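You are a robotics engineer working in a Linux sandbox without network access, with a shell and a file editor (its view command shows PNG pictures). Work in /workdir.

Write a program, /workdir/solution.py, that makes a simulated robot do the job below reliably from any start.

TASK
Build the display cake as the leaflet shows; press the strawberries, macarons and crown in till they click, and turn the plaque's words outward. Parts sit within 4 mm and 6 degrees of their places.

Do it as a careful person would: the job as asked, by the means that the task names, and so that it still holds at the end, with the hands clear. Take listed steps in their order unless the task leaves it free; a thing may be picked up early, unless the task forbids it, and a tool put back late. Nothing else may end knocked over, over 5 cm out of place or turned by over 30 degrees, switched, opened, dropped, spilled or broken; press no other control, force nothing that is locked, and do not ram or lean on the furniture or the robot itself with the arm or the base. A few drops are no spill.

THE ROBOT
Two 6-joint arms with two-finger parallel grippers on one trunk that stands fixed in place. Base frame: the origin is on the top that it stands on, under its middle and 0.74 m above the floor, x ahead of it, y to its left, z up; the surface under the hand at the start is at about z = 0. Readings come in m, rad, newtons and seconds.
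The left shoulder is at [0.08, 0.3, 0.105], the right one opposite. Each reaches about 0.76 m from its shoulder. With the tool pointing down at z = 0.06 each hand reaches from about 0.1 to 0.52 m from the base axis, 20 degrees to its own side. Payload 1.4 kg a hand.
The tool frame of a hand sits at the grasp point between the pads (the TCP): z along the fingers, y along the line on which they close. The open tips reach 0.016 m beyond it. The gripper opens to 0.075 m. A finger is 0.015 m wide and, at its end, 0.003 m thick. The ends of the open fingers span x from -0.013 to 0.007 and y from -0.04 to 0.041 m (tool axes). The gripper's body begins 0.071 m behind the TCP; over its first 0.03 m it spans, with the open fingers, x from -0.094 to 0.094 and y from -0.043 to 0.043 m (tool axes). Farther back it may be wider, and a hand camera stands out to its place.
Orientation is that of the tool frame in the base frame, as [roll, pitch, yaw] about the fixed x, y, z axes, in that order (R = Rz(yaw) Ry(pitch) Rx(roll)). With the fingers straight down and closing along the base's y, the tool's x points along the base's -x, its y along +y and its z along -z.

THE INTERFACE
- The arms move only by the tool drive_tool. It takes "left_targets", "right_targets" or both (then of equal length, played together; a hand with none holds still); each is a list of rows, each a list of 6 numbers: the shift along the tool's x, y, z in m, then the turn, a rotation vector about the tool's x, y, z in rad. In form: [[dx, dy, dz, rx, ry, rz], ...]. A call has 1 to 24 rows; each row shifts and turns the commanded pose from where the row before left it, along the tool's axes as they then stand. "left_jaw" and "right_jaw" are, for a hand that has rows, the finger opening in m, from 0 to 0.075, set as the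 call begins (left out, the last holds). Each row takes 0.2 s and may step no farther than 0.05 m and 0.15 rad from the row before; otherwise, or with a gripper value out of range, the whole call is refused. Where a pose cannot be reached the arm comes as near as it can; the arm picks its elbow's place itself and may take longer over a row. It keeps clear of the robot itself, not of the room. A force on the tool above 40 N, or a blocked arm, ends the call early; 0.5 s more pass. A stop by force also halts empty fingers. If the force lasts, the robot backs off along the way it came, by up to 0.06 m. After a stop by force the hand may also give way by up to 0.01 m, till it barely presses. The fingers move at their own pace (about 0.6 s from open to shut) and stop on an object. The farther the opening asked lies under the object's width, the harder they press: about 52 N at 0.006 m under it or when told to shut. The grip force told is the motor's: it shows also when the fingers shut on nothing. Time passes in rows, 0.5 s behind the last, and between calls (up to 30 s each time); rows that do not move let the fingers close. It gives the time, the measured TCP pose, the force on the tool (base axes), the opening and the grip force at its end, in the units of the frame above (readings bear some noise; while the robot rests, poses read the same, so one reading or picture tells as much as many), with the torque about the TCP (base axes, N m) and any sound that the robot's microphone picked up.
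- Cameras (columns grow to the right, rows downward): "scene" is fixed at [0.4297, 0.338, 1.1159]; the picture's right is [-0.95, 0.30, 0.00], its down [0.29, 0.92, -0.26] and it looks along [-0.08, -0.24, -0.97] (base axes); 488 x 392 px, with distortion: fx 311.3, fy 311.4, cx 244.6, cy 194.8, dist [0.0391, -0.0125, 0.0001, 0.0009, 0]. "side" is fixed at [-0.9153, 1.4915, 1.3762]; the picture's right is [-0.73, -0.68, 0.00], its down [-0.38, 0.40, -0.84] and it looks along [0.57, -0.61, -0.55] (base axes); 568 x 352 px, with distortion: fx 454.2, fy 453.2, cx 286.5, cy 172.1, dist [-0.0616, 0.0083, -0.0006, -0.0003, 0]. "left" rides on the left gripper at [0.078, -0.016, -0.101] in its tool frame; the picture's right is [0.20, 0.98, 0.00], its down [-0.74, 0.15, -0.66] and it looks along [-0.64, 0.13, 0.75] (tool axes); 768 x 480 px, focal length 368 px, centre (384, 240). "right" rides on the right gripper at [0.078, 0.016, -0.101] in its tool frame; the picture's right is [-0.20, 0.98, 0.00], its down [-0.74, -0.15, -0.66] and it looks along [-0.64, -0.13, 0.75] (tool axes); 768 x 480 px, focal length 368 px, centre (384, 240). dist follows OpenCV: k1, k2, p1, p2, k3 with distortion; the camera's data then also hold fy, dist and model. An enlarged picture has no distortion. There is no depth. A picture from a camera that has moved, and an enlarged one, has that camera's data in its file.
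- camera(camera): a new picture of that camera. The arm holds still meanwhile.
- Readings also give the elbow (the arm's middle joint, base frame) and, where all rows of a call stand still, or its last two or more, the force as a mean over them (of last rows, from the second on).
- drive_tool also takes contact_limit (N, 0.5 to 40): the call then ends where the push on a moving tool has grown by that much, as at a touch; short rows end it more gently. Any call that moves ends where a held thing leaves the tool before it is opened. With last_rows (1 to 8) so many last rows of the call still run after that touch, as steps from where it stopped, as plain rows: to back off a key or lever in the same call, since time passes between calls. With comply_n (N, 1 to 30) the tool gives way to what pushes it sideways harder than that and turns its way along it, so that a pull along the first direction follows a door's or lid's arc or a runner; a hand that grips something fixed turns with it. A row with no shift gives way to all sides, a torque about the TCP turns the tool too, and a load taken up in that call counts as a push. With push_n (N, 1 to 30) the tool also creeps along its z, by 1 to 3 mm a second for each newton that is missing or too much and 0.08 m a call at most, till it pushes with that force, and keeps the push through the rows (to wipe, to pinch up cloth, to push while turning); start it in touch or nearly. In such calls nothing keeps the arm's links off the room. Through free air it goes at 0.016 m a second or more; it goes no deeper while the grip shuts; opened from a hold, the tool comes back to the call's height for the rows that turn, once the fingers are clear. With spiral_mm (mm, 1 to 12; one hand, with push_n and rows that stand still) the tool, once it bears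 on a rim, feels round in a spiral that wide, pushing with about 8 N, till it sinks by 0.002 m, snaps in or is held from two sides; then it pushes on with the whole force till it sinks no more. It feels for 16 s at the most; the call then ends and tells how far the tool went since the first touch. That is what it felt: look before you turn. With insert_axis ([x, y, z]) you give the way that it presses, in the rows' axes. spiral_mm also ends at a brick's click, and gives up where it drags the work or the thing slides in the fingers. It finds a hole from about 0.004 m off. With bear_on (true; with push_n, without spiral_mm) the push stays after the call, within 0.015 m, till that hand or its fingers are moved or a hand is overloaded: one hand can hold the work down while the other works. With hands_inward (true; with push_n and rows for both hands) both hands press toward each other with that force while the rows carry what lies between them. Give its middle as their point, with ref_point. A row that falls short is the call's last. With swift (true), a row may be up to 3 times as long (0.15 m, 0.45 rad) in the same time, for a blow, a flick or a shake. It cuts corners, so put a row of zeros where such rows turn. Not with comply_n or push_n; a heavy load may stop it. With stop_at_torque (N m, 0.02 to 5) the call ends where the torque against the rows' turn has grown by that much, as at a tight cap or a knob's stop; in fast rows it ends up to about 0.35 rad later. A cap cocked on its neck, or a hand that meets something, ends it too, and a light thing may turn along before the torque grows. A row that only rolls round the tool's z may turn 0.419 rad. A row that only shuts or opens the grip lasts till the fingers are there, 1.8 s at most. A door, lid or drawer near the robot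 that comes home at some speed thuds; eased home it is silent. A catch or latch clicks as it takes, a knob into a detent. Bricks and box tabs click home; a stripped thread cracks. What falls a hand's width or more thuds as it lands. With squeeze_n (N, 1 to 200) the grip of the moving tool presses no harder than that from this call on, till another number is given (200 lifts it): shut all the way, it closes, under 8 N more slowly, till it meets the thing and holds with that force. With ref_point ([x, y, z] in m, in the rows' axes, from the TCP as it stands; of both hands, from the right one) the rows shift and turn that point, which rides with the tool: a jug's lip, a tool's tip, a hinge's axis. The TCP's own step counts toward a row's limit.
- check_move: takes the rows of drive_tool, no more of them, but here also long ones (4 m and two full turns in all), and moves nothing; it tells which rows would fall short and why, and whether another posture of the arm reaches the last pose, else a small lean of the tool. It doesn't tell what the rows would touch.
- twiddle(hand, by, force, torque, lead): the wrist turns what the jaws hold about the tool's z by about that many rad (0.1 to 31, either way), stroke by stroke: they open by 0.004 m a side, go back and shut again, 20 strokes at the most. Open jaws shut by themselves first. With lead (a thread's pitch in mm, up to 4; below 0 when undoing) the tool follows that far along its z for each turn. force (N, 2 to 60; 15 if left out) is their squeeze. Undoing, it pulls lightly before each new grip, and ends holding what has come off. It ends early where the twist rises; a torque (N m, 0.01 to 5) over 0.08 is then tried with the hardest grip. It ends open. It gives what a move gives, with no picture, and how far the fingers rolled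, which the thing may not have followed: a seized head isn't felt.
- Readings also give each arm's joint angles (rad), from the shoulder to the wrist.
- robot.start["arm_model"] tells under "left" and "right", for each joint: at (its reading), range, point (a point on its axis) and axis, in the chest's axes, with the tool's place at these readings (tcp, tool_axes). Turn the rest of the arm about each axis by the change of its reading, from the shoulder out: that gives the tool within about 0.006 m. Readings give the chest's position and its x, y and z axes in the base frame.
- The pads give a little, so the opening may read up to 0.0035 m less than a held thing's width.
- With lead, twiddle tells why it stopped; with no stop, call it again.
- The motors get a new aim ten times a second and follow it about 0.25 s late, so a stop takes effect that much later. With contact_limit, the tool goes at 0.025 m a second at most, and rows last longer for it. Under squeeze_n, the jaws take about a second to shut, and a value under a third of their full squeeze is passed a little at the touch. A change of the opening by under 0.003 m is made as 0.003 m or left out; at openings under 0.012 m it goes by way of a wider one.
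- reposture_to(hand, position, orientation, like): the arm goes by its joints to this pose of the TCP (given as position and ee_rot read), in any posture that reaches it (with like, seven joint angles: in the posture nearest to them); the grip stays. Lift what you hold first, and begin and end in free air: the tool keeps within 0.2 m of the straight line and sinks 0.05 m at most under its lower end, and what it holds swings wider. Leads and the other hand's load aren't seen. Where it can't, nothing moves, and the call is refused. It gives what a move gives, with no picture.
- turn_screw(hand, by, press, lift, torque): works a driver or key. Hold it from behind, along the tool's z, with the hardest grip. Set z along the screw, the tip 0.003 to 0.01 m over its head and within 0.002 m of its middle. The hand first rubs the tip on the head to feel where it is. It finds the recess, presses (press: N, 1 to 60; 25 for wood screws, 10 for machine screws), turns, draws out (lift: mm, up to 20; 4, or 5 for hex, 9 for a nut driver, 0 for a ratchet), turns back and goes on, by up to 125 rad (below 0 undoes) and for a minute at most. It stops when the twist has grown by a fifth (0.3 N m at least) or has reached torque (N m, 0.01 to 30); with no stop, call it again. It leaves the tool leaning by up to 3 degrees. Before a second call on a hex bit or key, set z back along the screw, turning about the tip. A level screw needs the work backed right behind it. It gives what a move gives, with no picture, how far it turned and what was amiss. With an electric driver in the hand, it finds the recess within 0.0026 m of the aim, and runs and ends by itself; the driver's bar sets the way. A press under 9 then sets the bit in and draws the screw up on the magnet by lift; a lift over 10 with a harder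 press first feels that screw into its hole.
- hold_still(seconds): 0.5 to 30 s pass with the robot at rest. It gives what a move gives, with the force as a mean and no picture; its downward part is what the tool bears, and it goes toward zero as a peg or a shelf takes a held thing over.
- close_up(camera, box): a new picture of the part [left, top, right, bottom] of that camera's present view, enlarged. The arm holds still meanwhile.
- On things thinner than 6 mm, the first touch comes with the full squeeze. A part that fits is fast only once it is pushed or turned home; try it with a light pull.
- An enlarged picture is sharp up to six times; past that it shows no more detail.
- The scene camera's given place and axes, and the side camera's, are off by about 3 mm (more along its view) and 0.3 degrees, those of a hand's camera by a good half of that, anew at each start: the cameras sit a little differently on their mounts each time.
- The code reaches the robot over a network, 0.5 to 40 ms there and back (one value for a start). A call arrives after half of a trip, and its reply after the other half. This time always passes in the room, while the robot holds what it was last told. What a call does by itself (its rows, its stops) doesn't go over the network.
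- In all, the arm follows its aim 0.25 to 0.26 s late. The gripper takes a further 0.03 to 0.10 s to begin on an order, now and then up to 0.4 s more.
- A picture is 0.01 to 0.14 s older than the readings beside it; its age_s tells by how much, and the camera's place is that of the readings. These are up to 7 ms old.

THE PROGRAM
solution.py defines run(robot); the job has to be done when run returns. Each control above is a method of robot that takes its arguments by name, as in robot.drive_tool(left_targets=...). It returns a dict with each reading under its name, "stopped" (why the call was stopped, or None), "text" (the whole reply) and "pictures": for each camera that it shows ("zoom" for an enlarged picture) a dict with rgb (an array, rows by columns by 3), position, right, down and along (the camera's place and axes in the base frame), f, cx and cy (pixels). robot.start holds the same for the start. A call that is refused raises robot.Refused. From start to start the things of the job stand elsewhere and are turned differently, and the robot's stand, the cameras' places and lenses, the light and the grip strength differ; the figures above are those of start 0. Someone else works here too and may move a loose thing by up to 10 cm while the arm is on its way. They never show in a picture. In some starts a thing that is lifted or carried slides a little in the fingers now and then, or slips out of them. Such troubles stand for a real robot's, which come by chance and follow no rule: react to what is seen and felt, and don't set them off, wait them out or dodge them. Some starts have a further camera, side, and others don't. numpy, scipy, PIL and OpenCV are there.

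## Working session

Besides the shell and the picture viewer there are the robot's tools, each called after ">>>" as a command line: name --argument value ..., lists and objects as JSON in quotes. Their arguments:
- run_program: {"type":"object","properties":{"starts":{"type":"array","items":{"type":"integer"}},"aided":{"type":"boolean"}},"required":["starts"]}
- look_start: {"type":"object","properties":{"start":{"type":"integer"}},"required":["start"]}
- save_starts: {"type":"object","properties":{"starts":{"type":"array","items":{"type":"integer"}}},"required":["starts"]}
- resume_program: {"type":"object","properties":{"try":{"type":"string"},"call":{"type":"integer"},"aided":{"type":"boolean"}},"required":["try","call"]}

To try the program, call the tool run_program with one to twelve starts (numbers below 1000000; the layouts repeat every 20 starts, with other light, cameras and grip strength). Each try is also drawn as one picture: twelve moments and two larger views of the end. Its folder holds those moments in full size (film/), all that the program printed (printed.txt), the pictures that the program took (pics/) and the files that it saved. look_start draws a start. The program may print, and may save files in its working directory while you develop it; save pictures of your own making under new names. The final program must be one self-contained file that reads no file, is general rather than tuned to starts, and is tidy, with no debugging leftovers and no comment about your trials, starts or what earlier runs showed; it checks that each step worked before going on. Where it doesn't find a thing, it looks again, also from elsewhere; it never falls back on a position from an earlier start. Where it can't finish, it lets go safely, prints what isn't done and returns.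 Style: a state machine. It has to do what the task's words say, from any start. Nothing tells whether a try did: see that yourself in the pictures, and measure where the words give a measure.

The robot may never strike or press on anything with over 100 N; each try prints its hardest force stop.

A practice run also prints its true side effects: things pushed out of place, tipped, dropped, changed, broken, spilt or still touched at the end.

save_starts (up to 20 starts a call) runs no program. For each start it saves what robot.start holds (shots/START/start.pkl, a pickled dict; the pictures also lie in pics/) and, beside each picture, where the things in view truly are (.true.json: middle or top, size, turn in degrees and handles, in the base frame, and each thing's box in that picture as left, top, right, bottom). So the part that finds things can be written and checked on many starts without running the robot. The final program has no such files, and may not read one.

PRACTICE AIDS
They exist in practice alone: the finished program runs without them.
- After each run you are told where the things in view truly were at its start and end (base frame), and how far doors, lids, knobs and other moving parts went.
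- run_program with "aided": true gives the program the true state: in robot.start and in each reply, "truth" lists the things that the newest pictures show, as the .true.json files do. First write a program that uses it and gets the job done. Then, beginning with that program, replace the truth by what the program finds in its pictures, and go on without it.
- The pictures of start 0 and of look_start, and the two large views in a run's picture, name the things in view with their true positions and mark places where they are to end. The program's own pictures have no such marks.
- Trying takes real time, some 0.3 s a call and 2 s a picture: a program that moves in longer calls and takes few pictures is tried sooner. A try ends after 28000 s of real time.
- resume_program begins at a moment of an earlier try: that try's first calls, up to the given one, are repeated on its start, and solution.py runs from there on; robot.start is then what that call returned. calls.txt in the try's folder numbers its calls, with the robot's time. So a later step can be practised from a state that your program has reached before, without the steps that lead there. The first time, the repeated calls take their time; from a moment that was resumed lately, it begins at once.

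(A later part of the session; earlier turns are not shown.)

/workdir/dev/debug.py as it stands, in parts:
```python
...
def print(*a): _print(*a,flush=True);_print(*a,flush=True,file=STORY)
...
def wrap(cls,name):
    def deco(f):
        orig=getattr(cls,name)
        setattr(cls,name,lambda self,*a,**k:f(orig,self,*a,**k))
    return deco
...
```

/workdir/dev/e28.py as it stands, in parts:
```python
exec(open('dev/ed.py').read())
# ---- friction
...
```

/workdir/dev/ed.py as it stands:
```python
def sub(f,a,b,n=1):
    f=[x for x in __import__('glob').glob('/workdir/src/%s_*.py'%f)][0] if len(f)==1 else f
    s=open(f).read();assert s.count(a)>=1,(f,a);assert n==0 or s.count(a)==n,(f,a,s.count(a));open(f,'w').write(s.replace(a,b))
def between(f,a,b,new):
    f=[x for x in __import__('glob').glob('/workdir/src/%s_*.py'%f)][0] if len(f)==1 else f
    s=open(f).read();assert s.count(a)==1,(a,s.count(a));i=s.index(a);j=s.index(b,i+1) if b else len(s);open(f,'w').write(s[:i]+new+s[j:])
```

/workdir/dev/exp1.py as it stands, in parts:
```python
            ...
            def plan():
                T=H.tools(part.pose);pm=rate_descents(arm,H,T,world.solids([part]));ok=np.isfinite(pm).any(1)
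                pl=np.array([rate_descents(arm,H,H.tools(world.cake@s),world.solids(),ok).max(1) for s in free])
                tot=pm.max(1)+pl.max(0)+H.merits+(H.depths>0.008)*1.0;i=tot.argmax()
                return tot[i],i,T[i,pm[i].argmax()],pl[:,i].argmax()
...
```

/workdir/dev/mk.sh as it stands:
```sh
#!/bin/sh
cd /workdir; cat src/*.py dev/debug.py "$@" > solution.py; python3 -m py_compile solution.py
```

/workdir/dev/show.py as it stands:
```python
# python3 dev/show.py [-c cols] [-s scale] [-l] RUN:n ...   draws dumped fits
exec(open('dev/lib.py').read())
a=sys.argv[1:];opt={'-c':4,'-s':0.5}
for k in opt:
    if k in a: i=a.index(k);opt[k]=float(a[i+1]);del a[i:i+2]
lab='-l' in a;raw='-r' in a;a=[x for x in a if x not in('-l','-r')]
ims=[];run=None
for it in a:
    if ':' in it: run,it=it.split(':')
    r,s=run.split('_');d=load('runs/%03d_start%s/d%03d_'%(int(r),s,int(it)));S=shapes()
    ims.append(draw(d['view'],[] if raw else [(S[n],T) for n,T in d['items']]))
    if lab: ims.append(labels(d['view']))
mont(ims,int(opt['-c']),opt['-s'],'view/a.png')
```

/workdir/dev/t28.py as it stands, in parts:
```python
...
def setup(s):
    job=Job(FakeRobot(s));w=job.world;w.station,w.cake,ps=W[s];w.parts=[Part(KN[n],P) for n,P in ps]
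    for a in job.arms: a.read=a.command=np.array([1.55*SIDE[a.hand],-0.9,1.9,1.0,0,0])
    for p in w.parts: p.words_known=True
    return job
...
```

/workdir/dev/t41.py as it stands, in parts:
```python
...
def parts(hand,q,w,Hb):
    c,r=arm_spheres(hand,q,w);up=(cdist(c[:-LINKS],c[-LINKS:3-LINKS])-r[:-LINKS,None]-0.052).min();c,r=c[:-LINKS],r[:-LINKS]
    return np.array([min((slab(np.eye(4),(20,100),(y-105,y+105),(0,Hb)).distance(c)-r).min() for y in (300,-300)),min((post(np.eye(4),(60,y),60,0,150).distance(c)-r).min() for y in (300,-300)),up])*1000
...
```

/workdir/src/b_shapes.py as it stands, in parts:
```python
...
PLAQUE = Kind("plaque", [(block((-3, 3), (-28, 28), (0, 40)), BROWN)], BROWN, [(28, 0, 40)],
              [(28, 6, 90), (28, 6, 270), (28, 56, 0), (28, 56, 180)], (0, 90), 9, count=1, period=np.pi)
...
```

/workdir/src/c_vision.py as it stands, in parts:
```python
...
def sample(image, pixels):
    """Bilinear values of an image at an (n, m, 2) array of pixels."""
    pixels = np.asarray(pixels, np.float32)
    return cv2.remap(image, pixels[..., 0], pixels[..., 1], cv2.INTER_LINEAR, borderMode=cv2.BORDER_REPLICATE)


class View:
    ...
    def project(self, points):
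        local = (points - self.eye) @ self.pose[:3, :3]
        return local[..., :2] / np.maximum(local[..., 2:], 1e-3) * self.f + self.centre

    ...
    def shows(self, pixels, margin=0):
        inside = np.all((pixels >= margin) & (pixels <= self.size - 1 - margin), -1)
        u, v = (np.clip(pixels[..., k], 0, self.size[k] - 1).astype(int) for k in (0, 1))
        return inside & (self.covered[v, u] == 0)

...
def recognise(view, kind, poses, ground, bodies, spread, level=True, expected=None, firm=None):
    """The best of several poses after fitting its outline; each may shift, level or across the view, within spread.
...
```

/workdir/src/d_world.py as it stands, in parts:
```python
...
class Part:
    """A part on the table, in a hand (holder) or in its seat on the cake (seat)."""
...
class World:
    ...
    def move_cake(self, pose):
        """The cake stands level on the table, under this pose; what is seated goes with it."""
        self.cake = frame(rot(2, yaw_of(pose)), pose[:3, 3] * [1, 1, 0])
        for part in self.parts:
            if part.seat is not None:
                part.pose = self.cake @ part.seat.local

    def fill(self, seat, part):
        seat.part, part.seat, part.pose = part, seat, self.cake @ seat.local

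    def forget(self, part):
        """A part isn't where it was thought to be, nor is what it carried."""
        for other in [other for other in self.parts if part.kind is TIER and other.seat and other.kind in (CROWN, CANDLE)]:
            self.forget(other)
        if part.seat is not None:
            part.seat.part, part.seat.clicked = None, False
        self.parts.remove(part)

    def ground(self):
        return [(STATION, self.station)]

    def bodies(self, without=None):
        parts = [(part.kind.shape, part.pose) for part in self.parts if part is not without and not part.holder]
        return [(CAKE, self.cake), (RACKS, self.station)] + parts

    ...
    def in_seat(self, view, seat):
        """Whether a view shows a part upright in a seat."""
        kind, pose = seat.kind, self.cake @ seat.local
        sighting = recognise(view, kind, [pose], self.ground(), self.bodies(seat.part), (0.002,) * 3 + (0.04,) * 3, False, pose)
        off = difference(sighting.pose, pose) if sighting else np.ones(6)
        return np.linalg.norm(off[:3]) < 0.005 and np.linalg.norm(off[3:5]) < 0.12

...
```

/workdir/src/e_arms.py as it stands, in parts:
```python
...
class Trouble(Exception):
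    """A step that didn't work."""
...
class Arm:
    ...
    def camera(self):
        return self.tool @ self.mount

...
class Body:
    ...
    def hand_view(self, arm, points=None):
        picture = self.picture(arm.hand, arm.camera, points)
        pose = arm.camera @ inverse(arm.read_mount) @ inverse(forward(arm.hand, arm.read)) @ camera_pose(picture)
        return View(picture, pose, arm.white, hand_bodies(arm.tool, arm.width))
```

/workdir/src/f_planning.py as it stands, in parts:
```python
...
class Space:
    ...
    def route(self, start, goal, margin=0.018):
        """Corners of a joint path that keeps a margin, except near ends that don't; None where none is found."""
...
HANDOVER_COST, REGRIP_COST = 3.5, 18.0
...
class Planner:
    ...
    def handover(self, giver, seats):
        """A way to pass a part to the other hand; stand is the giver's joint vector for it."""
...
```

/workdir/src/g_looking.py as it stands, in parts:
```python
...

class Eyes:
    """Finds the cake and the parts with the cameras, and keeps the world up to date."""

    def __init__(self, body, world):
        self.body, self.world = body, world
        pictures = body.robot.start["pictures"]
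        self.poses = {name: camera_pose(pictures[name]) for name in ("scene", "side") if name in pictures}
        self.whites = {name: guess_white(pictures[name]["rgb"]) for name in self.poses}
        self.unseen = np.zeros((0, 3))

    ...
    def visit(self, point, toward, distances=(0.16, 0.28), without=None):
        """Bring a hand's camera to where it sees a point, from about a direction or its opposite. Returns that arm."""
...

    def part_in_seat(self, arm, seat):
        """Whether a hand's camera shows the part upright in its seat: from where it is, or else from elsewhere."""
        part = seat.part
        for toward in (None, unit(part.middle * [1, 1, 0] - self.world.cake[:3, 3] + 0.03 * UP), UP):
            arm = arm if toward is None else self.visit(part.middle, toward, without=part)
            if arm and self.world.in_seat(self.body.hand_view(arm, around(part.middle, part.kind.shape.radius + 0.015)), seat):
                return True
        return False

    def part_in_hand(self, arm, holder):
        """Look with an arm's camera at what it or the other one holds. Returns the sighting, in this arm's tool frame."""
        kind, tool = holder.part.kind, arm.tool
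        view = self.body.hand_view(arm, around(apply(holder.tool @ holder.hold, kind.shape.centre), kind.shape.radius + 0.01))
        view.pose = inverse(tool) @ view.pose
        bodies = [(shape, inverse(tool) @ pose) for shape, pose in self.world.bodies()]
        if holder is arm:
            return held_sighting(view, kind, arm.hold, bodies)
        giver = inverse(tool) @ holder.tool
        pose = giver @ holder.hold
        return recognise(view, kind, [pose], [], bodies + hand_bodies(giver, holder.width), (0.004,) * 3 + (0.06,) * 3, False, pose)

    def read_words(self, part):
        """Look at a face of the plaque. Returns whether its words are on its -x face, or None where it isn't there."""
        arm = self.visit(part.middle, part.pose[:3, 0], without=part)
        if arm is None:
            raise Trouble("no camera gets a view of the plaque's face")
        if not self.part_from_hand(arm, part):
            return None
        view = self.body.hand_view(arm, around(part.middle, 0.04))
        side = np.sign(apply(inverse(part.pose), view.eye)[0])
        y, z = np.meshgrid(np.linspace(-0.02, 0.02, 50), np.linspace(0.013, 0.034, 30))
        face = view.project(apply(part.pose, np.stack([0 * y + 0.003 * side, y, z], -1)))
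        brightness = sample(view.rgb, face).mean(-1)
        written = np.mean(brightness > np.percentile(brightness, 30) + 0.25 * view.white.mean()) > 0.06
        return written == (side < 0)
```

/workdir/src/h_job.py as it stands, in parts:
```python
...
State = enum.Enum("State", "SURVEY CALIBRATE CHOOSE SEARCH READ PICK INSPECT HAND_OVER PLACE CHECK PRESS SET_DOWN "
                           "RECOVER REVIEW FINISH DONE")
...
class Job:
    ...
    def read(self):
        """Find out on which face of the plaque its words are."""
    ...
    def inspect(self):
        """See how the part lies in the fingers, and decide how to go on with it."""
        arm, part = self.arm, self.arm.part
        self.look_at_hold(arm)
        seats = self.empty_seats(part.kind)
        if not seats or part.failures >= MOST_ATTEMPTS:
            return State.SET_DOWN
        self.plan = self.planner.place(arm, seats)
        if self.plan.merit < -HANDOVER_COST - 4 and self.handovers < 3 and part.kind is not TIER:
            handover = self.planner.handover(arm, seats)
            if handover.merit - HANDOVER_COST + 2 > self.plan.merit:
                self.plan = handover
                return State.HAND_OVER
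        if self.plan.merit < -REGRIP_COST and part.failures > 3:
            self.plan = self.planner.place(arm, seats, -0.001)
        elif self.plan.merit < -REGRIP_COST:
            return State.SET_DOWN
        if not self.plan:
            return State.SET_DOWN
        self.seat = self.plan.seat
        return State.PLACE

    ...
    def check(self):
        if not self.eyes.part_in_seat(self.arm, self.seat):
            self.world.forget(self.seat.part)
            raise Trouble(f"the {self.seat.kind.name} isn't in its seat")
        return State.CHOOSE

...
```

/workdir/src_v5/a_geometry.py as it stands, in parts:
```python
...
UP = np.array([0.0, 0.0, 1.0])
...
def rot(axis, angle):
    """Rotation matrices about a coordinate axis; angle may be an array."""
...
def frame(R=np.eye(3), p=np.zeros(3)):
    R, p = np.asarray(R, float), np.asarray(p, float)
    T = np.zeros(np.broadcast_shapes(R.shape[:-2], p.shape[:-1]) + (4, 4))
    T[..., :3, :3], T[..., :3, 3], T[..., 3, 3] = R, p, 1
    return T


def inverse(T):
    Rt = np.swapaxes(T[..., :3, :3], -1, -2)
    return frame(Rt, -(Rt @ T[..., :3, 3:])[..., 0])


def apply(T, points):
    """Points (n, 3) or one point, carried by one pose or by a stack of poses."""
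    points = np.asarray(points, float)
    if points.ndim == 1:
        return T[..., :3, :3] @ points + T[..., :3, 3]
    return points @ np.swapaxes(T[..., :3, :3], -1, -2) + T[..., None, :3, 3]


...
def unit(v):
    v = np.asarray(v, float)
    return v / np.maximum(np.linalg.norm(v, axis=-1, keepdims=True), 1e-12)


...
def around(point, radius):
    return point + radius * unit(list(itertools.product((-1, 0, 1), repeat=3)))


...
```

```bash
cd /workdir; cat dev/lib.py; sed -n '/^class Sighting/,/^def recognise/p' src/c_vision.py; cat > dev/e29.py <<'EOF'
exec(open('dev/ed.py').read())
between('g','    def part_in_seat(self, arm, seat):','    def part_in_hand','''    def part_in_seat(self, arm, seat):
        """Whether a hand's camera shows the part upright in its seat: from where it is, or else from elsewhere.

        The plaque is looked in the face, where its tilt and its words show.
        """
        part = seat.part
        outward = unit(part.middle * [1, 1, 0] - self.world.cake[:3, 3] + 0.03 * UP)
        for toward in rot(2, np.array([0, 0.5, -0.5])) @ outward if part.kind is PLAQUE else (None, outward, UP):
            arm = arm if toward is None else self.visit(part.middle, toward, without=part) or arm
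            view = arm and self.body.hand_view(arm, around(part.middle, part.kind.shape.radius + 0.015))
            if view and self.world.in_seat(view, seat) and (part.kind is not PLAQUE or words_outward(view, part.pose)):
                return True
        return False

''')
between('g','''        view = self.body.hand_view(arm, around(part.middle, 0.04))
''','','''        return words_outward(self.body.hand_view(arm, around(part.middle, 0.04)), part.pose)
''')
sub('g','''class Eyes:
''','''def words_outward(view, pose):
    """Whether the plaque's words are on its -x face, going by the face that a view shows."""
    side = np.sign(apply(inverse(pose), view.eye)[0])
    y, z = np.meshgrid(np.linspace(-0.02, 0.02, 50), np.linspace(0.013, 0.034, 30))
    brightness = sample(view.rgb, view.project(apply(pose, np.stack([0 * y + 0.003 * side, y, z], -1)))).mean(-1)
    written = np.mean(brightness > np.percentile(brightness, 30) + 0.25 * view.white.mean()) > 0.06
    return written == (side < 0)


class Eyes:
''')
sub('d','''        if part.seat is not None:
            part.seat.part, part.seat.clicked = None, False
        self.parts.remove(part)
''','''        if part.seat is not None:
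            self.unseat(part)
        self.parts.remove(part)
''')
sub('d','''    def forget(self, part):''','''    def unseat(self, part):
        """A part counts as loose again, where it is."""
        part.seat.part, part.seat.clicked = None, False
        part.seat, part.words_known = None, part.kind is not PLAQUE

    def forget(self, part):''')
sub('d','''        sighting = recognise(view, kind, [pose], self.ground(), self.bodies(seat.part), (0.002,) * 3 + (0.04,) * 3, False, pose)
''','''        poses = pose @ frame(rot(0, np.array([0, -0.15, 0.15] if kind is PLAQUE else [0.0])))
        sighting = recognise(view, kind, poses, self.ground(), self.bodies(seat.part), (0.002,) * 3 + (0.04,) * 3, False, pose)
''')
sub('d','np.linalg.norm(off[3:5]) < 0.12','np.linalg.norm(off[3:5]) < 0.1')
sub('h','''            self.world.forget(self.seat.part)
            raise Trouble(f"the {self.seat.kind.name} isn't in its seat")''','''            self.world.unseat(self.seat.part)
            raise Trouble(f"the {self.seat.kind.name} isn't in its seat")''')
EOF
python3 dev/e29.py
cat > dev/t52.py <<'EOF'
exec(open('dev/t28.py').read().split("if __name__")[0])
for s in range(20):
    job=setup(s);w=job.world
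    for seat in w.seats: p=Part(seat.kind,None);w.fill(seat,p)
    w.parts=[x.part for x in w.seats];part=w.seats[-1].part;out=[]
    def travel(arm,route,jaw=None): arm.read=arm.command=route[-1]
    job.body.travel=travel
    outward = unit(part.middle * [1, 1, 0] - w.cake[:3, 3] + 0.03 * UP)
    for t in rot(2,np.array([0,.5,-.5]))@outward:
        a=job.eyes.visit(part.middle,t,without=part)
        out.append(None if a is None else (a.hand,(apply(inverse(part.pose),a.camera[:3,3])*1000).round().astype(int).tolist()))
    print(s,(part.middle*1000).round(),out)
EOF
python3 dev/t52.py
```

```text
import pickle,sys,glob,time
sys.path.insert(0,'/workdir/dev')
for _f in sorted(glob.glob('/workdir/src/*.py')): exec(compile(open(_f).read(),_f,'exec'))
from mont import mont
np.set_printoptions(precision=4,suppress=True,linewidth=200)
def draw(view,items,others=(),scale=1):
    im=np.ascontiguousarray(view.rgb[...,::-1]).astype('u1')
    if scale!=1: im=cv2.resize(im,None,fx=scale,fy=scale,interpolation=cv2.INTER_CUBIC)
    for shape,pose in items:
        pts,n,i,o=outline(view,shape,pose,others,shape.radius<0.1,1500)
        if not len(pts): continue
        px=view.project(apply(pose,pts));off,st=find_edges(view,px,n,i,o,3)
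        for p,of,s in zip(px,off,st):
            p=(p+0.5)*scale-0.5
            cv2.circle(im,(int(round(p[0])),int(round(p[1]))),1,(255,0,0) if s>0.15 and abs(of)<1.2 else (255,0,255),-1)
    return im
def survey(s): return pickle.load(open(f'/workdir/runs/{"005" if s<10 else "006"}_start{s}/survey.pkl','rb'))
def true_cake(tr): return frame(rot(2,np.radians(tr[0]['yaw']+90)),np.r_[tr[0]['centre'][:2],0])@frame(p=[0.025,0,0])
PAL=np.array([(255,255,255),(0,0,255),(0,200,0),(255,80,0),(255,120,255),(20,40,110),(0,190,255),(140,220,230),(150,170,170),(90,110,140),(40,40,40),(255,255,0)],'u1')
def labels(v): return PAL[v.odds.argmax(-1)]
def shapes():
    S={k.name:k.shape for k in KINDS};S.update(cake=CAKE,racks=RACKS,station=STATION,f0=FINGER_SHAPES[0],f1=FINGER_SHAPES[1],palm=PALM_SHAPE);return S
def load(path):
    if not path.endswith('.pkl'): path=glob.glob(path+'*.pkl')[0]
    d=pickle.load(open(path,'rb'));S=shapes()
    if 'jpg' in d: d['rgb']=cv2.imdecode(d['jpg'],1)
    v=View(dict(rgb=d['rgb'],f=d['f'],cx=d['centre'][0]+0.5,cy=d['centre'][1]+0.5),d['pose'],d['white'],[(S[n],T@frame(p=[0,{'f0':.0015,'f1':-.0015}.get(n,0)*('012_' in path),0])) for n,T in d['screens']])
    v.covered=np.unpackbits(d['covered'])[:v.covered.size].reshape(v.covered.shape)
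    d['view']=v;d['bodies']=[(S[n],T) for n,T in d['bodies']]
    if d['items']: d['name'],d['pose']=d['items'][0];d['kind']={k.name:k for k in KINDS}.get(d['name'])
    return d
def bundle(make,x0,sx,obs,rounds=6,reaches=(6,4,3,2.5,2.5,2.5),verbose=True):
    """obs: list of [view,pose]; make(x)->pieces"""
    x=np.array(x0,float);sx=np.array(sx,float)
    for r in range(rounds):
        sh=Shape(make(x),0.0008);alt=[Shape(make(x+0.01*e),0.0008) for e in np.eye(len(x))]
        H=np.diag(1/sx**2);g=(np.array(x0)-x)/sx**2;shares=[]
        for o in obs:
            v=o[0];f=fit_pose([v],sh,o[1],reaches=(reaches[r],reaches[r]),creases=True,spread=(0.01,)*3+(0.2,)*3);o[1]=f.pose;shares.append(f.share)
            pts,n,i,out=outline(v,sh,o[1],(),True,900);W=apply(o[1],pts);px=v.project(W);off,st=find_edges(v,px,n,i,out,reaches[r])
            w=np.where(st>0.08,st,0)/(1+(off/(reaches[r]/2.5))**2)**2
            from scipy.spatial import cKDTree
            # derivative: move points with nearest hull vertices
            d,j=cKDTree(sh.points).query(pts,2);wt=1/(d+1e-5);wt/=wt.sum(1,keepdims=True)
            Jx=np.stack([np.sum((v.project(apply(o[1],pts+np.einsum('nk,nkc->nc',wt,(a.points-sh.points)[j])))-px)*n,1)/0.01 for a in alt],1)
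            Jp=np.stack([np.sum((v.project(apply(nudged(o[1],e*1e-5),pts))-px)*n,1)/1e-5 for e in np.eye(6)],1)
            A=Jp.T@(Jp*w[:,None])+np.diag([1e4]*3+[25]*3);B=Jx.T@(Jp*w[:,None]);K=B@np.linalg.inv(A)
            H+=Jx.T@(Jx*w[:,None])-K@B.T;g+=Jx.T@(w*off)-K@(Jp.T@(w*off))
        x=x+np.linalg.solve(H,g)
        if verbose and r in(0,rounds-1): print(x.round(2),np.round(shares,2))
    print('sd',np.sqrt(np.diag(np.linalg.inv(H))).round(2))
    return x,Shape(make(x),0.0008)
def D(run,n):
    r,s=run.split('_');return load('/workdir/runs/%03d_start%s/d%03d_'%(int(r),s,int(n)))
def bundle2(make,x0,sx,obs,reaches=(8,6,4,3,2.5,2.5)):
    """obs: [view,pose,prior,spread,others]"""
    from scipy.spatial import cKDTree
    x=np.array(x0,float);sx=np.array(sx,float)
    for r in reaches:
        sh=Shape(make(x),0.0008);alt=[Shape(make(x+0.01*e),0.0008) for e in np.eye(len(x))]
        H=np.diag(1/sx**2);g=(np.array(x0)-x)/sx**2;shares=[]
        for o in obs:
            v=o[0];f=fit_pose([v],sh,o[1],o[4],(r,r),o[2],o[3],True);o[1]=f.pose;shares.append(f.share)
            pts,n,i,out=outline(v,sh,o[1],o[4],True,900);W=apply(o[1],pts);px=v.project(W);off,st=find_edges(v,px,n,i,out,r)
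            w=np.where(st>0.08,st,0)/(1+(off/(r/2.5))**2)**2/(1+max(r/5,.6)**2)
            d,j=cKDTree(sh.points).query(pts,2);wt=1/(d+1e-5);wt/=wt.sum(1,keepdims=True)
            Jx=np.stack([np.sum((v.project(apply(o[1],pts+np.einsum('nk,nkc->nc',wt,(a.points-sh.points)[j])))-px)*n,1)/0.01 for a in alt],1)
            Jp=np.stack([np.sum((v.project(apply(nudged(o[1],e*1e-5),pts))-px)*n,1)/1e-5 for e in np.eye(6)],1)
            A=Jp.T@(Jp*w[:,None])+np.diag(1/np.square(o[3]));B=Jx.T@(Jp*w[:,None]);K=B@np.linalg.inv(A)
            gp=Jp.T@(w*off)+difference(o[2],o[1])/np.square(o[3])
            H+=Jx.T@(Jx*w[:,None])-K@B.T;g+=Jx.T@(w*off)-K@gp
        x=x+np.linalg.solve(H,g)
    print(x.round(2),np.round(shares,2),'sd',np.sqrt(np.diag(np.linalg.inv(H))).round(2))
    return x,Shape(make(x),0.0008)
def true_poses(d,kind,run):
    """upright true poses (program's frame) of a kind in a dump"""
    d1=D(run,1);ck=[t for t in d1['truth'] if 'display' in t['name']][0];C=d1['bodies'][0][1]@inverse(true_cake([ck]))
    return [(C@frame(rot(2,np.radians(t['yaw'])),np.array(t['centre'])-UP*((kind.low+kind.high)/2+0.0005)),t['tilt']) for t in d['truth'] if kind.name in t['name']]
class Sighting:
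    """A part's pose as seen in a view, with the shares of its outline and of its area that the view bears out."""

    def __init__(self, pose=None, share=0.0, quality=0.0):
        self.pose, self.share, self.quality = pose, share, quality

    def __bool__(self):
        return bool(self.quality > (-0.1 if self.share < 0.85 else -0.4) and self.share + min(self.quality, 0.6) / 2 > 0.72)

    @property
    def distinct(self):
        """Whether it is good enough for a part that wasn't expected there."""
        return self.quality > (0.3 if self.share < 0.8 else 0.1) and self.share + min(self.quality, 0.6) > 0.85


def recognise(view, kind, poses, ground, bodies, spread, level=True, expected=None, firm=None):
0 [218.  42.  28.] [('left', [-167, 98, 173]), ('left', [-118, -17, 140]), ('left', [-174, 55, 129])]
1 [186.  18.  28.] [('left', [-126, 55, 141]), ('left', [-126, 55, 141]), ('left', [-126, 55, 141])]
2 [187.  79.  28.] [('left', [-121, 64, 141]), ('left', [-137, -19, 167]), ('left', [-175, 58, 195])]
3 [252. -33.  28.] [('right', [-183, -117, 160]), ('right', [-183, -117, 160]), ('right', [-155, -3, 136])]
4 [209. 107.  28.] [('left', [-125, 57, 142]), ('left', [-150, -6, 129]), ('left', [-150, -6, 129])]
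5 [231.  43.  28.] [('left', [-164, 104, 173]), ('left', [-160, 13, 131]), ('left', [-160, 13, 131])]
6 [ 248. -128.   28.] [('right', [-180, -47, 223]), ('right', [-180, -47, 223]), ('right', [-148, 2, 133])]
7 [251. -21.  28.] [('right', [-180, -121, 159]), ('right', [-180, -121, 159]), ('right', [-155, -7, 136])]
8 [211. -96.  28.] [('right', [-142, -50, 139]), ('right', [-142, -50, 139]), ('right', [-144, 20, 163])]
9 [189. -12.  28.] [('right', [-169, -85, 164]), ('right', [-169, -85, 164]), ('right', [-147, -30, 208])]
10 [219.  52.  28.] [('left', [-167, 90, 143]), ('left', [-158, 24, 131]), ('left', [-158, 24, 131])]
11 [223. -10.  28.] [('right', [-182, -118, 159]), ('right', [-182, -118, 159]), ('right', [-144, -35, 128])]
12 [261. -29.  28.] [('right', [-174, -80, 190]), ('right', [-174, -80, 190]), ('right', [-138, 11, 133])]
13 [ 203. -129.   28.] [('right', [-113, -16, 163]), ('right', [-113, -16, 163]), ('right', [-148, -1, 133])]Traceback (most recent call last):
  File "/workdir/dev/t52.py", line 3, in <module>
    job=setup(s);w=job.world
  File "<string>", line 8, in setup
KeyError: 14
```

```bash
cd /workdir; grep -n -B3 -A3 "may not go" runs/017_start4/story.txt | cut -c1-150 | head -70; grep -h "short by" runs/01[2-7]_start*/log.txt | cut -c1-420 | head -20
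```

```text
56-[ 339]    >> heard: snap
57-[ 341]    bear 4N 1.5, 10N -0.9, 15N -2.1, 18N -4.7*, 0N -0.0
58-[ 344] PICK left strawberry tilt 107 at [123. 375.  15.] merit -23.6 angle 110 w 30 tool tilt 17 cpu 0.2
59:pick: the left arm may not go there
60-[ 353] REVIEW
61-[ 353] resurvey  {} cake [354.1 124.8] tilts ca0 ca0 ca0 ca0 pl0 st107 ma7 ma5 ma32 ma6 cr2 pi1 pi0 pi1 pi1
62-[ 353] PICK left strawberry tilt 107 at [123. 375.  15.] merit -31.6 angle 110 w 30 tool tilt 17 cpu 0.2
63:pick: the left arm may not go there
64-[ 353] REVIEW
65-[ 353] resurvey  {} cake [354.1 124.8] tilts ca0 ca0 ca0 ca0 pl0 st107 ma7 ma5 ma32 ma6 cr2 pi1 pi0 pi1 pi1
66-[ 353] PICK left strawberry tilt 107 at [123. 375.  15.] merit -39.6 angle 110 w 30 tool tilt 17 cpu 0.2
67:pick: the left arm may not go there
68-[ 353] REVIEW
69-[ 353] resurvey  {} cake [354.  124.8] tilts ca0 ca0 ca0 ca0 pl0 st107 ma7 ma5 ma32 ma6 cr2 pi1 pi0 pi1 pi1
70-[ 353] PICK left strawberry tilt 107 at [123. 375.  15.] merit -47.6 angle 110 w 30 tool tilt 17 cpu 0.2
71:pick: the left arm may not go there
72-[ 353] REVIEW
73-[ 353] resurvey  {} cake [354.  124.8] tilts ca0 ca0 ca0 ca0 pl0 st107 ma7 ma5 ma32 ma6 cr2 pi1 pi0 pi1 pi1
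74-[ 353] PICK left strawberry tilt 107 at [123. 375.  15.] merit -55.6 angle 110 w 30 tool tilt 17 cpu 0.2
75:pick: the left arm may not go there
76-[ 353] REVIEW
77-[ 353] resurvey  {} cake [354.  124.8] tilts ca0 ca0 ca0 ca0 pl0 st107 ma7 ma5 ma32 ma6 cr2 pi1 pi0 pi1 pi1
78-[ 353] PICK left strawberry tilt 107 at [123. 375.  15.] merit -63.6 angle 110 w 30 tool tilt 17 cpu 0.2
79:pick: the left arm may not go there
80-[ 353] REVIEW
81-[ 353] resurvey  {} cake [354.  124.8] tilts ca0 ca0 ca0 ca0 pl0 st107 ma7 ma5 ma32 ma6 cr2 pi1 pi0 pi1 pi1
82-[ 353] PICK left strawberry tilt 107 at [123. 375.  15.] merit -71.6 angle 110 w 30 tool tilt 17 cpu 0.2
83:pick: the left arm may not go there
84-[ 353] REVIEW
85-[ 353] resurvey  {} cake [354.  124.8] tilts ca0 ca0 ca0 ca0 pl0 st107 ma7 ma5 ma32 ma6 cr2 pi1 pi0 pi1 pi1
86-[ 353] PICK left strawberry tilt 107 at [123. 375.  15.] merit -79.6 angle 110 w 30 tool tilt 17 cpu 0.2
87:pick: the left arm may not go there
88-[ 353] REVIEW
89-[ 353] resurvey  {} cake [354.  124.8] tilts ca0 ca0 ca0 ca0 pl0 st107 ma7 ma5 ma32 ma6 cr2 pi1 pi0 pi1 pi1
90-[ 353] PICK left strawberry tilt 107 at [123. 375.  15.] merit -87.6 angle 110 w 30 tool tilt 17 cpu 0.2
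91:pick: the left arm may not go there
92-[ 353] REVIEW
93-[ 353] resurvey  {} cake [354.  124.8] tilts ca0 ca0 ca0 ca0 pl0 st107 ma7 ma5 ma32 ma6 cr2 pi1 pi0 pi1 pi1
94-[ 353] PICK left strawberry tilt 107 at [123. 375.  15.] merit -95.6 angle 110 w 30 tool tilt 17 cpu 0.2
95:pick: the left arm may not go there
96-[ 353] REVIEW
97-[ 353] resurvey  {} cake [354.  124.8] tilts ca0 ca0 ca0 ca0 pl0 st107 ma7 ma5 ma32 ma6 cr2 pi1 pi0 pi1 pi1
98-[ 353] SEARCH
t: 376.0 | left_position: [0.2157, 0.2781, 0.0405] | left_force: [0.6, 0.7, 1.4] | left_moment: [0.0, 0.06, -0.08] | left_grip_width: 0.0439 | left_finger_force: 0.1 | left hand out of reach, approached as far as the arm can: row 3 (row 3: the arm would meet the robot's body; short by 0.009 m and 0.0 rad) | right_position: [0.1938, -0.5773, 0.2566] | right_force: [1.2, -0.2, -1.4] | right_moment: [0.0, 0.01, -0.02] |
t: 376.8 | left_position: [0.2157, 0.2781, 0.0405] | left_force: [1.4, 1.2, 2.0] | left_moment: [0.04, 0.05, -0.04] | left_grip_width: 0.0439 | left_finger_force: 0.1 | left hand out of reach, approached as far as the arm can: row 1 (row 1: the arm would meet the robot's body; short by 0.008 m and 0.017 rad) | right_position: [0.1938, -0.5773, 0.2566] | right_force: [0.7, -0.3, -0.8] | right_moment: [-0.02, 0.02, 0.0
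t: 377.5 | left_position: [0.2157, 0.2781, 0.0405] | left_force: [1.6, 0.7, 1.7] | left_moment: [0.01, 0.07, -0.02] | left_grip_width: 0.0439 | left_finger_force: 0.1 | left hand out of reach, approached as far as the arm can: row 1 (row 1: the arm would meet the robot's body; short by 0.004 m and 0.0 rad) | right_position: [0.1938, -0.5773, 0.2566] | right_force: [1.2, -0.4, -0.7] | right_moment: [-0.05, 0.03, 0.01]
t: 422.7 | left_position: [0.2142, 0.5915, 0.2795] | left_force: [-1.2, -1.4, -2.4] | left_moment: [0.03, -0.07, -0.01] | left_grip_width: 0.0442 | left_finger_force: 0.0 | right_position: [0.2374, -0.3504, 0.0852] | right_force: [1.9, -0.3, 1.7] | right_moment: [0.01, 0.06, 0.01] | right_grip_width: 0.0201 | right_finger_force: 0.1 | right hand out of reach, approached as far as the arm can: row 1 (row 1: the arm wo
t: 423.4 | left_position: [0.2142, 0.5915, 0.2795] | left_force: [-1.5, -0.7, -2.3] | left_moment: [0.03, -0.07, -0.03] | left_grip_width: 0.0442 | left_finger_force: 0.0 | right_position: [0.2374, -0.3504, 0.0852] | right_force: [1.1, -1.4, 0.7] | right_moment: [0.0, 0.03, 0.03] | right_grip_width: 0.0201 | right_finger_force: 0.1 | right hand out of reach, approached as far as the arm can: row 1 (row 1: the arm wou
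t: 424.1 | left_position: [0.2142, 0.5915, 0.2795] | left_force: [-1.7, -0.1, -2.4] | left_moment: [0.03, -0.04, 0.01] | left_grip_width: 0.0442 | left_finger_force: 0.0 | right_position: [0.2372, -0.3501, 0.0843] | right_force: [0.8, -1.4, 3.2] | right_moment: [0.08, 0.06, -0.06] | right_grip_width: 0.0201 | right_finger_force: 0.1 | right hand out of reach, approached as far as the arm can: row 1 (row 1: the arm wo
t: 424.9 | left_position: [0.2142, 0.5915, 0.2795] | left_force: [-1.1, -0.1, -3.0] | left_moment: [0.05, -0.03, -0.07] | left_grip_width: 0.0442 | left_finger_force: 0.0 | right_position: [0.237, -0.3502, 0.0843] | right_force: [0.7, -0.5, 0.9] | right_moment: [0.03, 0.08, -0.03] | right_grip_width: 0.0201 | right_finger_force: 0.0 | right hand out of reach, approached as far as the arm can: row 1 (row 1: the arm wo
t: 427.5 | left_position: [0.2142, 0.5915, 0.2795] | left_force: [-0.9, 0.5, -2.2] | left_moment: [0.01, -0.07, -0.01] | left_grip_width: 0.0442 | left_finger_force: 0.1 | right_position: [0.2369, -0.3504, 0.0853] | right_force: [0.7, 0.2, 1.1] | right_moment: [0.02, 0.01, -0.02] | right_grip_width: 0.0201 | right_finger_force: 0.1 | right hand out of reach, approached as far as the arm can: row 1 (row 1: the arm wou
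t: 436.7 | left_position: [0.2142, 0.5915, 0.2795] | left_force: [-1.2, -0.4, -1.5] | left_moment: [-0.02, -0.04, -0.04] | left_grip_width: 0.0442 | left_finger_force: 0.1 | right_position: [0.2154, -0.3278, 0.1017] | right_force: [0.7, -0.9, 1.5] | right_moment: [-0.07, 0.03, -0.04] | right_grip_width: 0.032 | right_finger_force: 0.0 | right hand out of reach, approached as far as the arm can: row 15 (row 15: the ar
t: 460.1 | left_position: [0.2142, 0.5915, 0.2795] | left_force: [-1.4, -0.1, -2.3] | left_moment: [0.02, -0.08, 0.0] | left_grip_width: 0.0442 | left_finger_force: 0.0 | right_position: [0.2468, -0.3898, 0.0835] | right_force: [1.8, -2.0, 1.7] | right_moment: [0.02, -0.02, -0.04] | right_grip_width: 0.032 | right_finger_force: 0.0 | right hand out of reach, approached as far as the arm can: row 12 (row 12: the arm w
t: 466.9 | left_position: [0.2142, 0.5915, 0.2795] | left_force: [-0.5, -0.5, -2.2] | left_moment: [0.02, -0.06, -0.02] | left_grip_width: 0.0442 | left_finger_force: 0.1 | right_position: [0.2462, -0.3956, 0.1057] | right_force: [1.4, 0.0, 0.7] | right_moment: [-0.06, -0.02, -0.03] | right_grip_width: 0.032 | right_finger_force: 0.1 | right hand out of reach, approached as far as the arm can: row 7 (row 7: the arm w
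t: 351.4 | left_position: [0.1993, 0.5746, 0.2512] | left_force: [1.6, 1.0, 0.7] | left_moment: [0.01, 0.0, -0.06] | left_grip_width: 0.0399 | left_finger_force: 0.1 | right_position: [0.1666, 0.2129, 0.0835] | right_force: [0.7, -3.2, -0.4] | right_moment: [-0.06, 0.02, -0.04] | right_grip_width: 0.0556 | right_finger_force: 0.1 | right hand out of reach, approached as far as the arm can: row 9 (row 9: the arm would
t: 353.0 | left_position: [0.1993, 0.5746, 0.2512] | left_force: [0.2, 0.4, 0.8] | left_moment: [0.0, -0.02, -0.06] | left_grip_width: 0.0399 | left_finger_force: 0.1 | right_position: [0.1666, 0.213, 0.0834] | right_force: [0.5, -3.7, -0.2] | right_moment: [-0.04, 0.04, 0.02] | right_grip_width: 0.0437 | right_finger_force: 0.0 | right hand out of reach, approached as far as the arm can: row 1 (row 1: the arm would 
t: 353.7 | left_position: [0.1993, 0.5746, 0.2512] | left_force: [2.0, -0.2, 1.5] | left_moment: [-0.02, 0.05, -0.03] | left_grip_width: 0.0399 | left_finger_force: 0.0 | right_position: [0.1673, 0.217, 0.0823] | right_force: [1.1, 2.7, 2.1] | right_moment: [-0.06, 0.03, 0.06] | right_grip_width: 0.0437 | right_finger_force: 0.1 | right hand out of reach, approached as far as the arm can: row 1 (row 1: the arm would 
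t: 354.6 | left_position: [0.1993, 0.5746, 0.2512] | left_force: [1.2, 0.6, 1.4] | left_moment: [-0.02, 0.06, -0.07] | left_grip_width: 0.0399 | left_finger_force: 0.0 | right_position: [0.1673, 0.217, 0.0822] | right_force: [1.3, 1.7, 1.6] | right_moment: [-0.04, 0.04, 0.02] | right_grip_width: 0.0437 | right_finger_force: 0.1 | right hand out of reach, approached as far as the arm can: row 2 (row 2: the arm would m
t: 355.4 | left_position: [0.1993, 0.5746, 0.2512] | left_force: [1.8, 0.5, 1.1] | left_moment: [0.0, -0.03, -0.06] | left_grip_width: 0.0399 | left_finger_force: 0.0 | right_position: [0.1673, 0.217, 0.0822] | right_force: [1.2, 1.6, 2.1] | right_moment: [-0.04, 0.04, 0.02] | right_grip_width: 0.0437 | right_finger_force: 0.1 | right hand out of reach, approached as far as the arm can: row 1 (row 1: the arm would me
t: 358.3 | left_position: [0.1993, 0.5746, 0.2512] | left_force: [0.9, 0.2, 1.2] | left_moment: [-0.01, 0.02, -0.06] | left_grip_width: 0.0399 | left_finger_force: 0.1 | right_position: [0.1659, 0.216, 0.0768] | right_force: [0.5, -4.3, -0.8] | right_moment: [0.05, -0.01, 0.03] | right_grip_width: 0.0441 | right_finger_force: 0.1 | right hand out of reach, approached as far as the arm can: row 1 (row 1: the arm would
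t: 413.4 | left_position: [0.1993, 0.5739, 0.25] | left_force: [2.0, 1.6, 2.4] | left_moment: [-0.02, 0.0, 0.05] | left_grip_width: 0.0399 | left_finger_force: 0.2 | right_position: [0.4264, 0.1876, 0.1305] | right_force: [-3.2, -2.2, 0.5] | right_moment: [0.06, -0.02, -0.02] | right_grip_width: 0.056 | right_finger_force: 0.1 | right hand out of reach, approached as far as the arm can: row 5 (row 5: the arm is stret
t: 420.9 | left_position: [0.1993, 0.5739, 0.25] | left_force: [1.9, 1.2, 2.4] | left_moment: [-0.04, 0.02, 0.06] | left_grip_width: 0.0399 | left_finger_force: 0.0 | right_position: [0.4839, 0.1298, 0.1901] | right_force: [-2.6, -2.8, -0.7] | right_moment: [0.02, -0.07, -0.02] | right_grip_width: 0.056 | right_finger_force: 0.0 | right hand out of reach, approached as far as the arm can: row 12 (row 12: the arm is s
t: 347.8 | left_position: [0.3221, 0.0274, 0.1716] | left_force: [11.5, 13.9, 6.7] | left_moment: [-1.74, 1.14, 0.48] | left_grip_width: 0.0167 | left_finger_force: 53.2 | left hand out of reach, approached as far as the arm can: row 4 (row 4: the arm would meet the other arm; short by 0.004 m and 0.017 rad) | right_position: [0.3423, -0.0485, 0.1736] | right_force: [-2.4, -11.9, -2.2] | right_moment: [1.46, -1.23, 0
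```

```bash
cd /workdir; dev/mk.sh; ls runs/017_start4/ | head -12; python3 dev/show.py -c 1 -s 2 17_4:2; grep -h -B1 "short by" runs/017_start4/log.txt | head -4 | cut -c1-700; sed -n '/^FINGER_OUTLINE/,$p' src/a_geometry.py; sed -n '/^HANDS/,/^FINGER_OUTLINE/p' src/a_geometry.py
```

```text
calls.txt
d001_scene_middle.pkl
d002_scene_left.pkl
d003_scene_right.pkl
d004_look_strawberry.pkl
d005_held_strawberry.pkl
d006_offered_strawberry.pkl
d007_held_strawberry.pkl
d008_seat.pkl
d009_held_strawberry.pkl
d010_seat.pkl
d011_held_strawberry.pkl
check_move {'left_targets': 22}
left hand would fall short: row 22 (row 22: the arm would meet the robot's body; short by 0.005 m and 0.035 rad; no clear posture reaches the last pose from here; it does with the tool turned by [0.262, 0.401, -0.192] rad about the base axes)
check_move {'left_targets': 22}
left hand would fall short: row 22 (row 22: the arm would meet the robot's body; short by 0.005 m and 0.035 rad; no clear posture reaches the last pose from here; it does with the tool turned by [0.262, 0.401, -0.192] rad about the base axes)
FINGER_OUTLINE = np.array([[15.5, -5, 7, 3], [0, -17, 7, 5], [-10, -25, 7, 7], [-20, -34, 7, 11], [-30, -44, 7, 15],
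                           [-40, -56, 7, 20], [-50, -76, 8, 25], [-56, -95, 8, 28], [-71, -95, 8, 28]]) / 1000


def finger_spheres():
    """Spheres (x, y, z, radius) filling one finger whose pad is the plane y = 0."""
    spheres = []
    for z in np.array([14, 11, 7.5, 3.5, -1, -6, -12, -19, -27, -36, -46, -60]) / 1000:
        low, high, thick = (np.interp(-z, -FINGER_OUTLINE[:, 0], FINGER_OUTLINE[:, k]) for k in (1, 2, 3))
        r = thick / 2
        count = int(np.clip(np.ceil((high - low - thick) / max(1.3 * thick, 0.005)) + 1, 3, 5))
        spheres += [(x, r, z, r * 1.1) for x in np.linspace(low + r, high - r, count)]
    return np.array(spheres)


FINGER = finger_spheres()
PALM = np.array([(x, y, -0.078, 0.016) for x in (-0.081, -0.056, -0.031, -0.005) for y in (-0.03, 0, 0.03)]
                + [(-0.044, 0, z, 0.033) for z in (-0.103, -0.135, -0.166)] + [(-0.078, 0, -0.098, 0.02)])


def hand_spheres(hand, opening):
    y = -0.016 * SIDE[hand]
    stalk = [(x, y * (x + 0.044) / 0.129, -0.122 + 0.11 * x, 0.009) for x in (-0.005, 0.012, 0.029, 0.046, 0.063)]
    finger = FINGER + [0, opening / 2, 0, 0]
    return np.vstack([finger, finger * [1, -1, 1, 1], PALM, stalk, [(0.085, 1.1 * y, -0.11, 0.019)]])


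LINK_SPHERES = (np.array([(0, 0, z, r) for z, r in ((0.09, 0.04), (0.15, 0.04), (0.21, 0.045), (0.264, 0.052))]),
                np.array([(x, 0, 0.06, r) for x, r in ((0.02, 0.048), (0.08, 0.04), (0.135, 0.036), (0.19, 0.036),
                                                      (0.245, 0.042))]),
                np.array([(0.03, 0, 0.035, 0.035), (0.074, 0, 0.05, 0.042)]))


def arm_spheres(hand, q, opening, load=None):
    """Centres (..., n, 3) and radii of the hand, its load and, last, the links."""
    frames = link_frames(hand, q)
    carried = hand_spheres(hand, opening) if load is None else np.vstack([hand_spheres(hand, opening), load])
    groups = [(frames[3], carried)] + list(zip(frames, LINK_SPHERES))
    return (np.concatenate([apply(T, s[:, :3]) for T, s in groups], -2),
            np.concatenate([s[:, 3] for _, s in groups]))
HANDS = ("left", "right")
SIDE = {"left": 1.0, "right": -1.0}
OTHER = {"left": "right", "right": "left"}


def rot(axis, angle):
    """Rotation matrices about a coordinate axis; angle may be an array."""
    angle = np.asarray(angle, float)
    i, j = (axis + 1) % 3, (axis + 2) % 3
    R = np.zeros(angle.shape + (3, 3))
    R[..., axis, axis] = 1
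    R[..., i, i] = R[..., j, j] = np.cos(angle)
    R[..., j, i] = np.sin(angle)
    R[..., i, j] = -np.sin(angle)
    return R


def frame(R=np.eye(3), p=np.zeros(3)):
    R, p = np.asarray(R, float), np.asarray(p, float)
    T = np.zeros(np.broadcast_shapes(R.shape[:-2], p.shape[:-1]) + (4, 4))
    T[..., :3, :3], T[..., :3, 3], T[..., 3, 3] = R, p, 1
    return T


def inverse(T):
    Rt = np.swapaxes(T[..., :3, :3], -1, -2)
    return frame(Rt, -(Rt @ T[..., :3, 3:])[..., 0])


def apply(T, points):
    """Points (n, 3) or one point, carried by one pose or by a stack of poses."""
    points = np.asarray(points, float)
    if points.ndim == 1:
        return T[..., :3, :3] @ points + T[..., :3, 3]
    return points @ np.swapaxes(T[..., :3, :3], -1, -2) + T[..., None, :3, 3]


def shifted(T, step):
    """Poses moved by a step given in base axes."""
    T = T.copy()
    T[..., :3, 3] += step
    return T


def unit(v):
    v = np.asarray(v, float)
    return v / np.maximum(np.linalg.norm(v, axis=-1, keepdims=True), 1e-12)


def turn(rotvec):
    return Rotation.from_rotvec(np.array(rotvec, float)).as_matrix()


def rotvec(R):
    return Rotation.from_matrix(R).as_rotvec()


def angle_between(a, b):
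    return np.arccos(np.clip(np.sum(unit(a) * unit(b), axis=-1), -1, 1))


def swing(a, b):
    """The smallest rotation that takes direction a to direction b."""
    axis = np.cross(a, b)
    if np.linalg.norm(axis) < 1e-9:
        axis = np.cross(a, [0.6, 0.8, 0.01])
    return turn(unit(axis) * angle_between(a, b))


def axis_frame(position, axis):
    return frame(swing(UP, axis), position)


def nudged(T, x):
    """A pose shifted by x[:3] and turned about its own origin by x[3:], both in outer axes."""
    return frame(turn(x[3:6]) @ T[:3, :3], T[:3, 3] + x[:3])


def difference(A, B):
    """The six numbers that nudge pose B onto pose A."""
    return np.r_[A[:3, 3] - B[:3, 3], rotvec(A[:3, :3] @ B[:3, :3].T)]


def yaw_of(T):
    return np.arctan2(T[1, 0], T[0, 0])


def ring(radius, count, start=0.0, z=0.0):
    a = start + 2 * np.pi * np.arange(count) / count
    return np.c_[radius * np.cos(a), radius * np.sin(a), np.full(count, z)]


def around(point, radius):
    return point + radius * unit(list(itertools.product((-1, 0, 1), repeat=3)))


# ---------------------------------------------------------------- kinematics
# Joint vectors are (yaw, shoulder, elbow, wrist pitch, wrist yaw, roll), alike for both arms.

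UPPER_ARM, FOREARM, WRIST_LINK = 0.264, np.array([0.245, 0.0, 0.06]), 0.074
WRIST_IN_TOOL = np.array([-0.044, 0.0, -0.1663])
TOOL_AT_ZERO = np.array([[0.0, 0, 1], [0, 1, 0], [-1, 0, 0]])
JOINT_LOW = np.array([-2.2, -1.535, 0.035, -1.535, -1.535, -2.059])
JOINT_HIGH = np.array([2.2, 2.059, 3.054, 1.535, 1.535, 2.059])


def arm_base(hand):
    return np.array([0.06, 0.3 * SIDE[hand], 0.105])


def link_frames(hand, q):
    """Frames of the upper arm, the forearm, the wrist link and the tool."""
    q = np.asarray(q, float)
    yaw = rot(2, q[..., 0])
    upper = frame(yaw @ rot(1, q[..., 1]), arm_base(hand) + yaw @ [0.02, 0, 0])
    fore = frame(yaw @ rot(1, q[..., 1] + q[..., 2] - np.pi / 2), apply(upper, [0, 0, UPPER_ARM]))
    wrist = frame(fore[..., :3, :3] @ rot(1, q[..., 3]), apply(fore, FOREARM))
    R = wrist[..., :3, :3] @ rot(2, q[..., 4]) @ rot(0, q[..., 5]) @ TOOL_AT_ZERO
    return upper, fore, wrist, frame(R, apply(wrist, [WRIST_LINK, 0, 0]) - R @ WRIST_IN_TOOL)


def forward(hand, q):
    return link_frames(hand, q)[3]


def joints_for(hand, T):
    """Joint vectors for tool poses; NaN where the pose is out of reach."""
    R = T[..., :3, :3]
    w = T[..., :3, 3] + R @ WRIST_IN_TOOL - arm_base(hand)
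    yaw = np.arctan2(w[..., 1], w[..., 0])
    M = rot(2, -yaw) @ R @ TOOL_AT_ZERO.T
    pitch = np.arctan2(-M[..., 2, 0], M[..., 0, 0])
    r = np.hypot(w[..., 0], w[..., 1]) - 0.02 - WRIST_LINK * np.cos(pitch)
    z = w[..., 2] + WRIST_LINK * np.sin(pitch)
    chord = np.linalg.norm(FOREARM)
    c = (r * r + z * z - UPPER_ARM ** 2 - chord ** 2) / (2 * UPPER_ARM * chord)
    bend = np.arccos(np.where(np.abs(c) < 1, c, np.nan))
    shoulder = np.arctan2(r, z) - np.arctan2(chord * np.sin(bend), UPPER_ARM + chord * np.cos(bend))
    elbow = bend + np.arctan2(FOREARM[2], FOREARM[0])
    return np.stack([yaw, shoulder, elbow, pitch - shoulder - elbow + np.pi / 2,
                     np.arcsin(np.clip(M[..., 1, 0], -1, 1)), np.arctan2(-M[..., 1, 2], M[..., 1, 1])], -1)


def joint_room(q):
    """The least distance (rad) from a joint's end, a stretched elbow or the wrist's singularity."""
    room = np.minimum(q - JOINT_LOW, JOINT_HIGH - q)
    room[..., 2] = np.minimum(room[..., 2], q[..., 2] - 0.5)
    room[..., 4] -= 0.2
    return np.nan_to_num(room.min(-1), nan=-1.0)


def read_joints(reply, hand):
    j, s = reply[hand + "_joint angles"], SIDE[hand]
    return np.array([-s * j[0], j[1], j[3], j[4], s * (j[5] - np.pi / 2), -s * j[6]])


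def read_tool(reply, hand):
    return frame(Rotation.from_euler("xyz", reply[hand + "_ee_rot"]).as_matrix(), reply[hand + "_position"])


# ---------------------------------------------------------------- the robot's shape, as spheres

# Along the finger: z, least x, most x, thickness.
FINGER_OUTLINE = np.array([[15.5, -5, 7, 3], [0, -17, 7, 5], [-10, -25, 7, 7], [-20, -34, 7, 11], [-30, -44, 7, 15],
```

View /workdir/view/a.png

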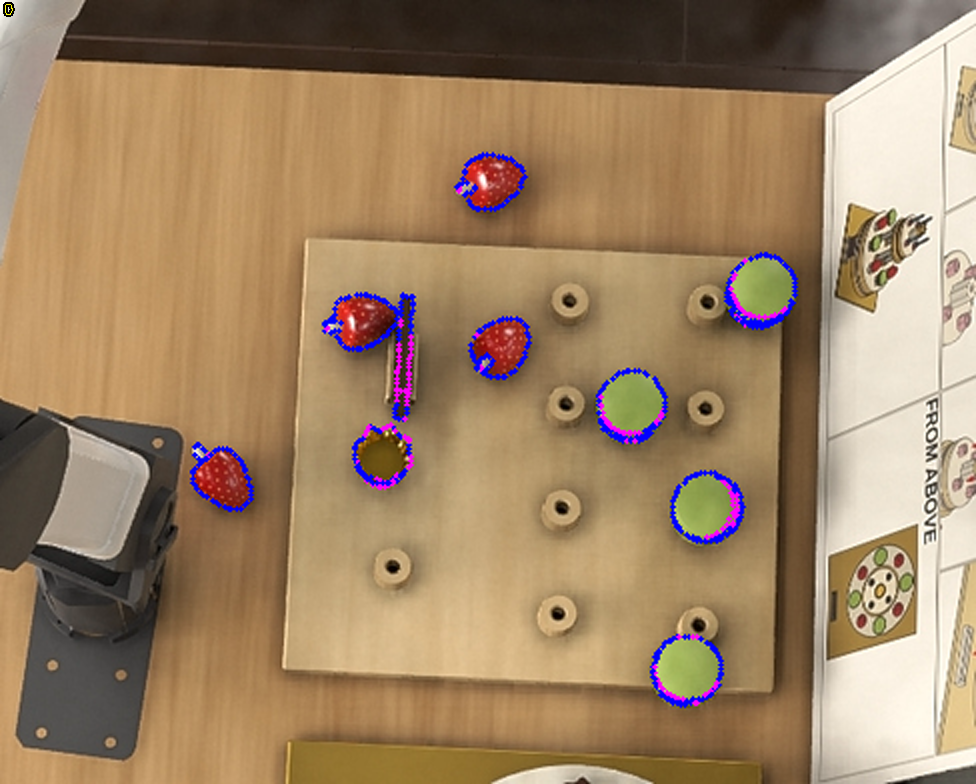

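```bash
cd /workdir; cat > dev/e30.py <<'EOF'
exec(open('dev/ed.py').read())
sub('h','if handover.merit - HANDOVER_COST + 2 > self.plan.merit:','if handover.merit - HANDOVER_COST + 2 > max(self.plan.merit, -REGRIP_COST - 3 * part.failures):')
EOF
python3 dev/e30.py; cat >> dev/debug.py <<'EOF'
@wrap(Job,'choose')
def _(o,self):
    if self.body.reply['t']>1900: self.step=State.FINISH;return State.FINISH
    return o(self)
EOF
python3 dev/t28.py 3; dev/mk.sh
```

```text
3 32s st106 L-120(-8) H10(-7) P(-2) | st108 L-140(-9) H20(-6) P(-2) | st108 L-120(-9) H20(-7) P(-2) | st109 L160(-12) H30(-8) P(-3) | ma6 L20(-1) P(-1) | ma4 L20(-1) P(-1) | ma37 L30(-2) P(-2) | ma91 L-120(-7) H10(-4) P(-2) | pi0 R20(-0) P(-1) | pi1 R30(-0) P(-1) | pi0 R30(-0) P(-1) | pi1 R30(-1) P(-2) | ti0 R30(-2) P(-3) | cr86 L-100(-22) SETDOWN(-21) | cr87 R50(-7) P(-3)p-6 | ca0 R40(-1) P(-2) | ca0 R40(-3) P(-4) | ca0 R40(-3) P(-4) | ca0 R40(-4) P(-5) | pl0 L20(-2) P(-2)
```

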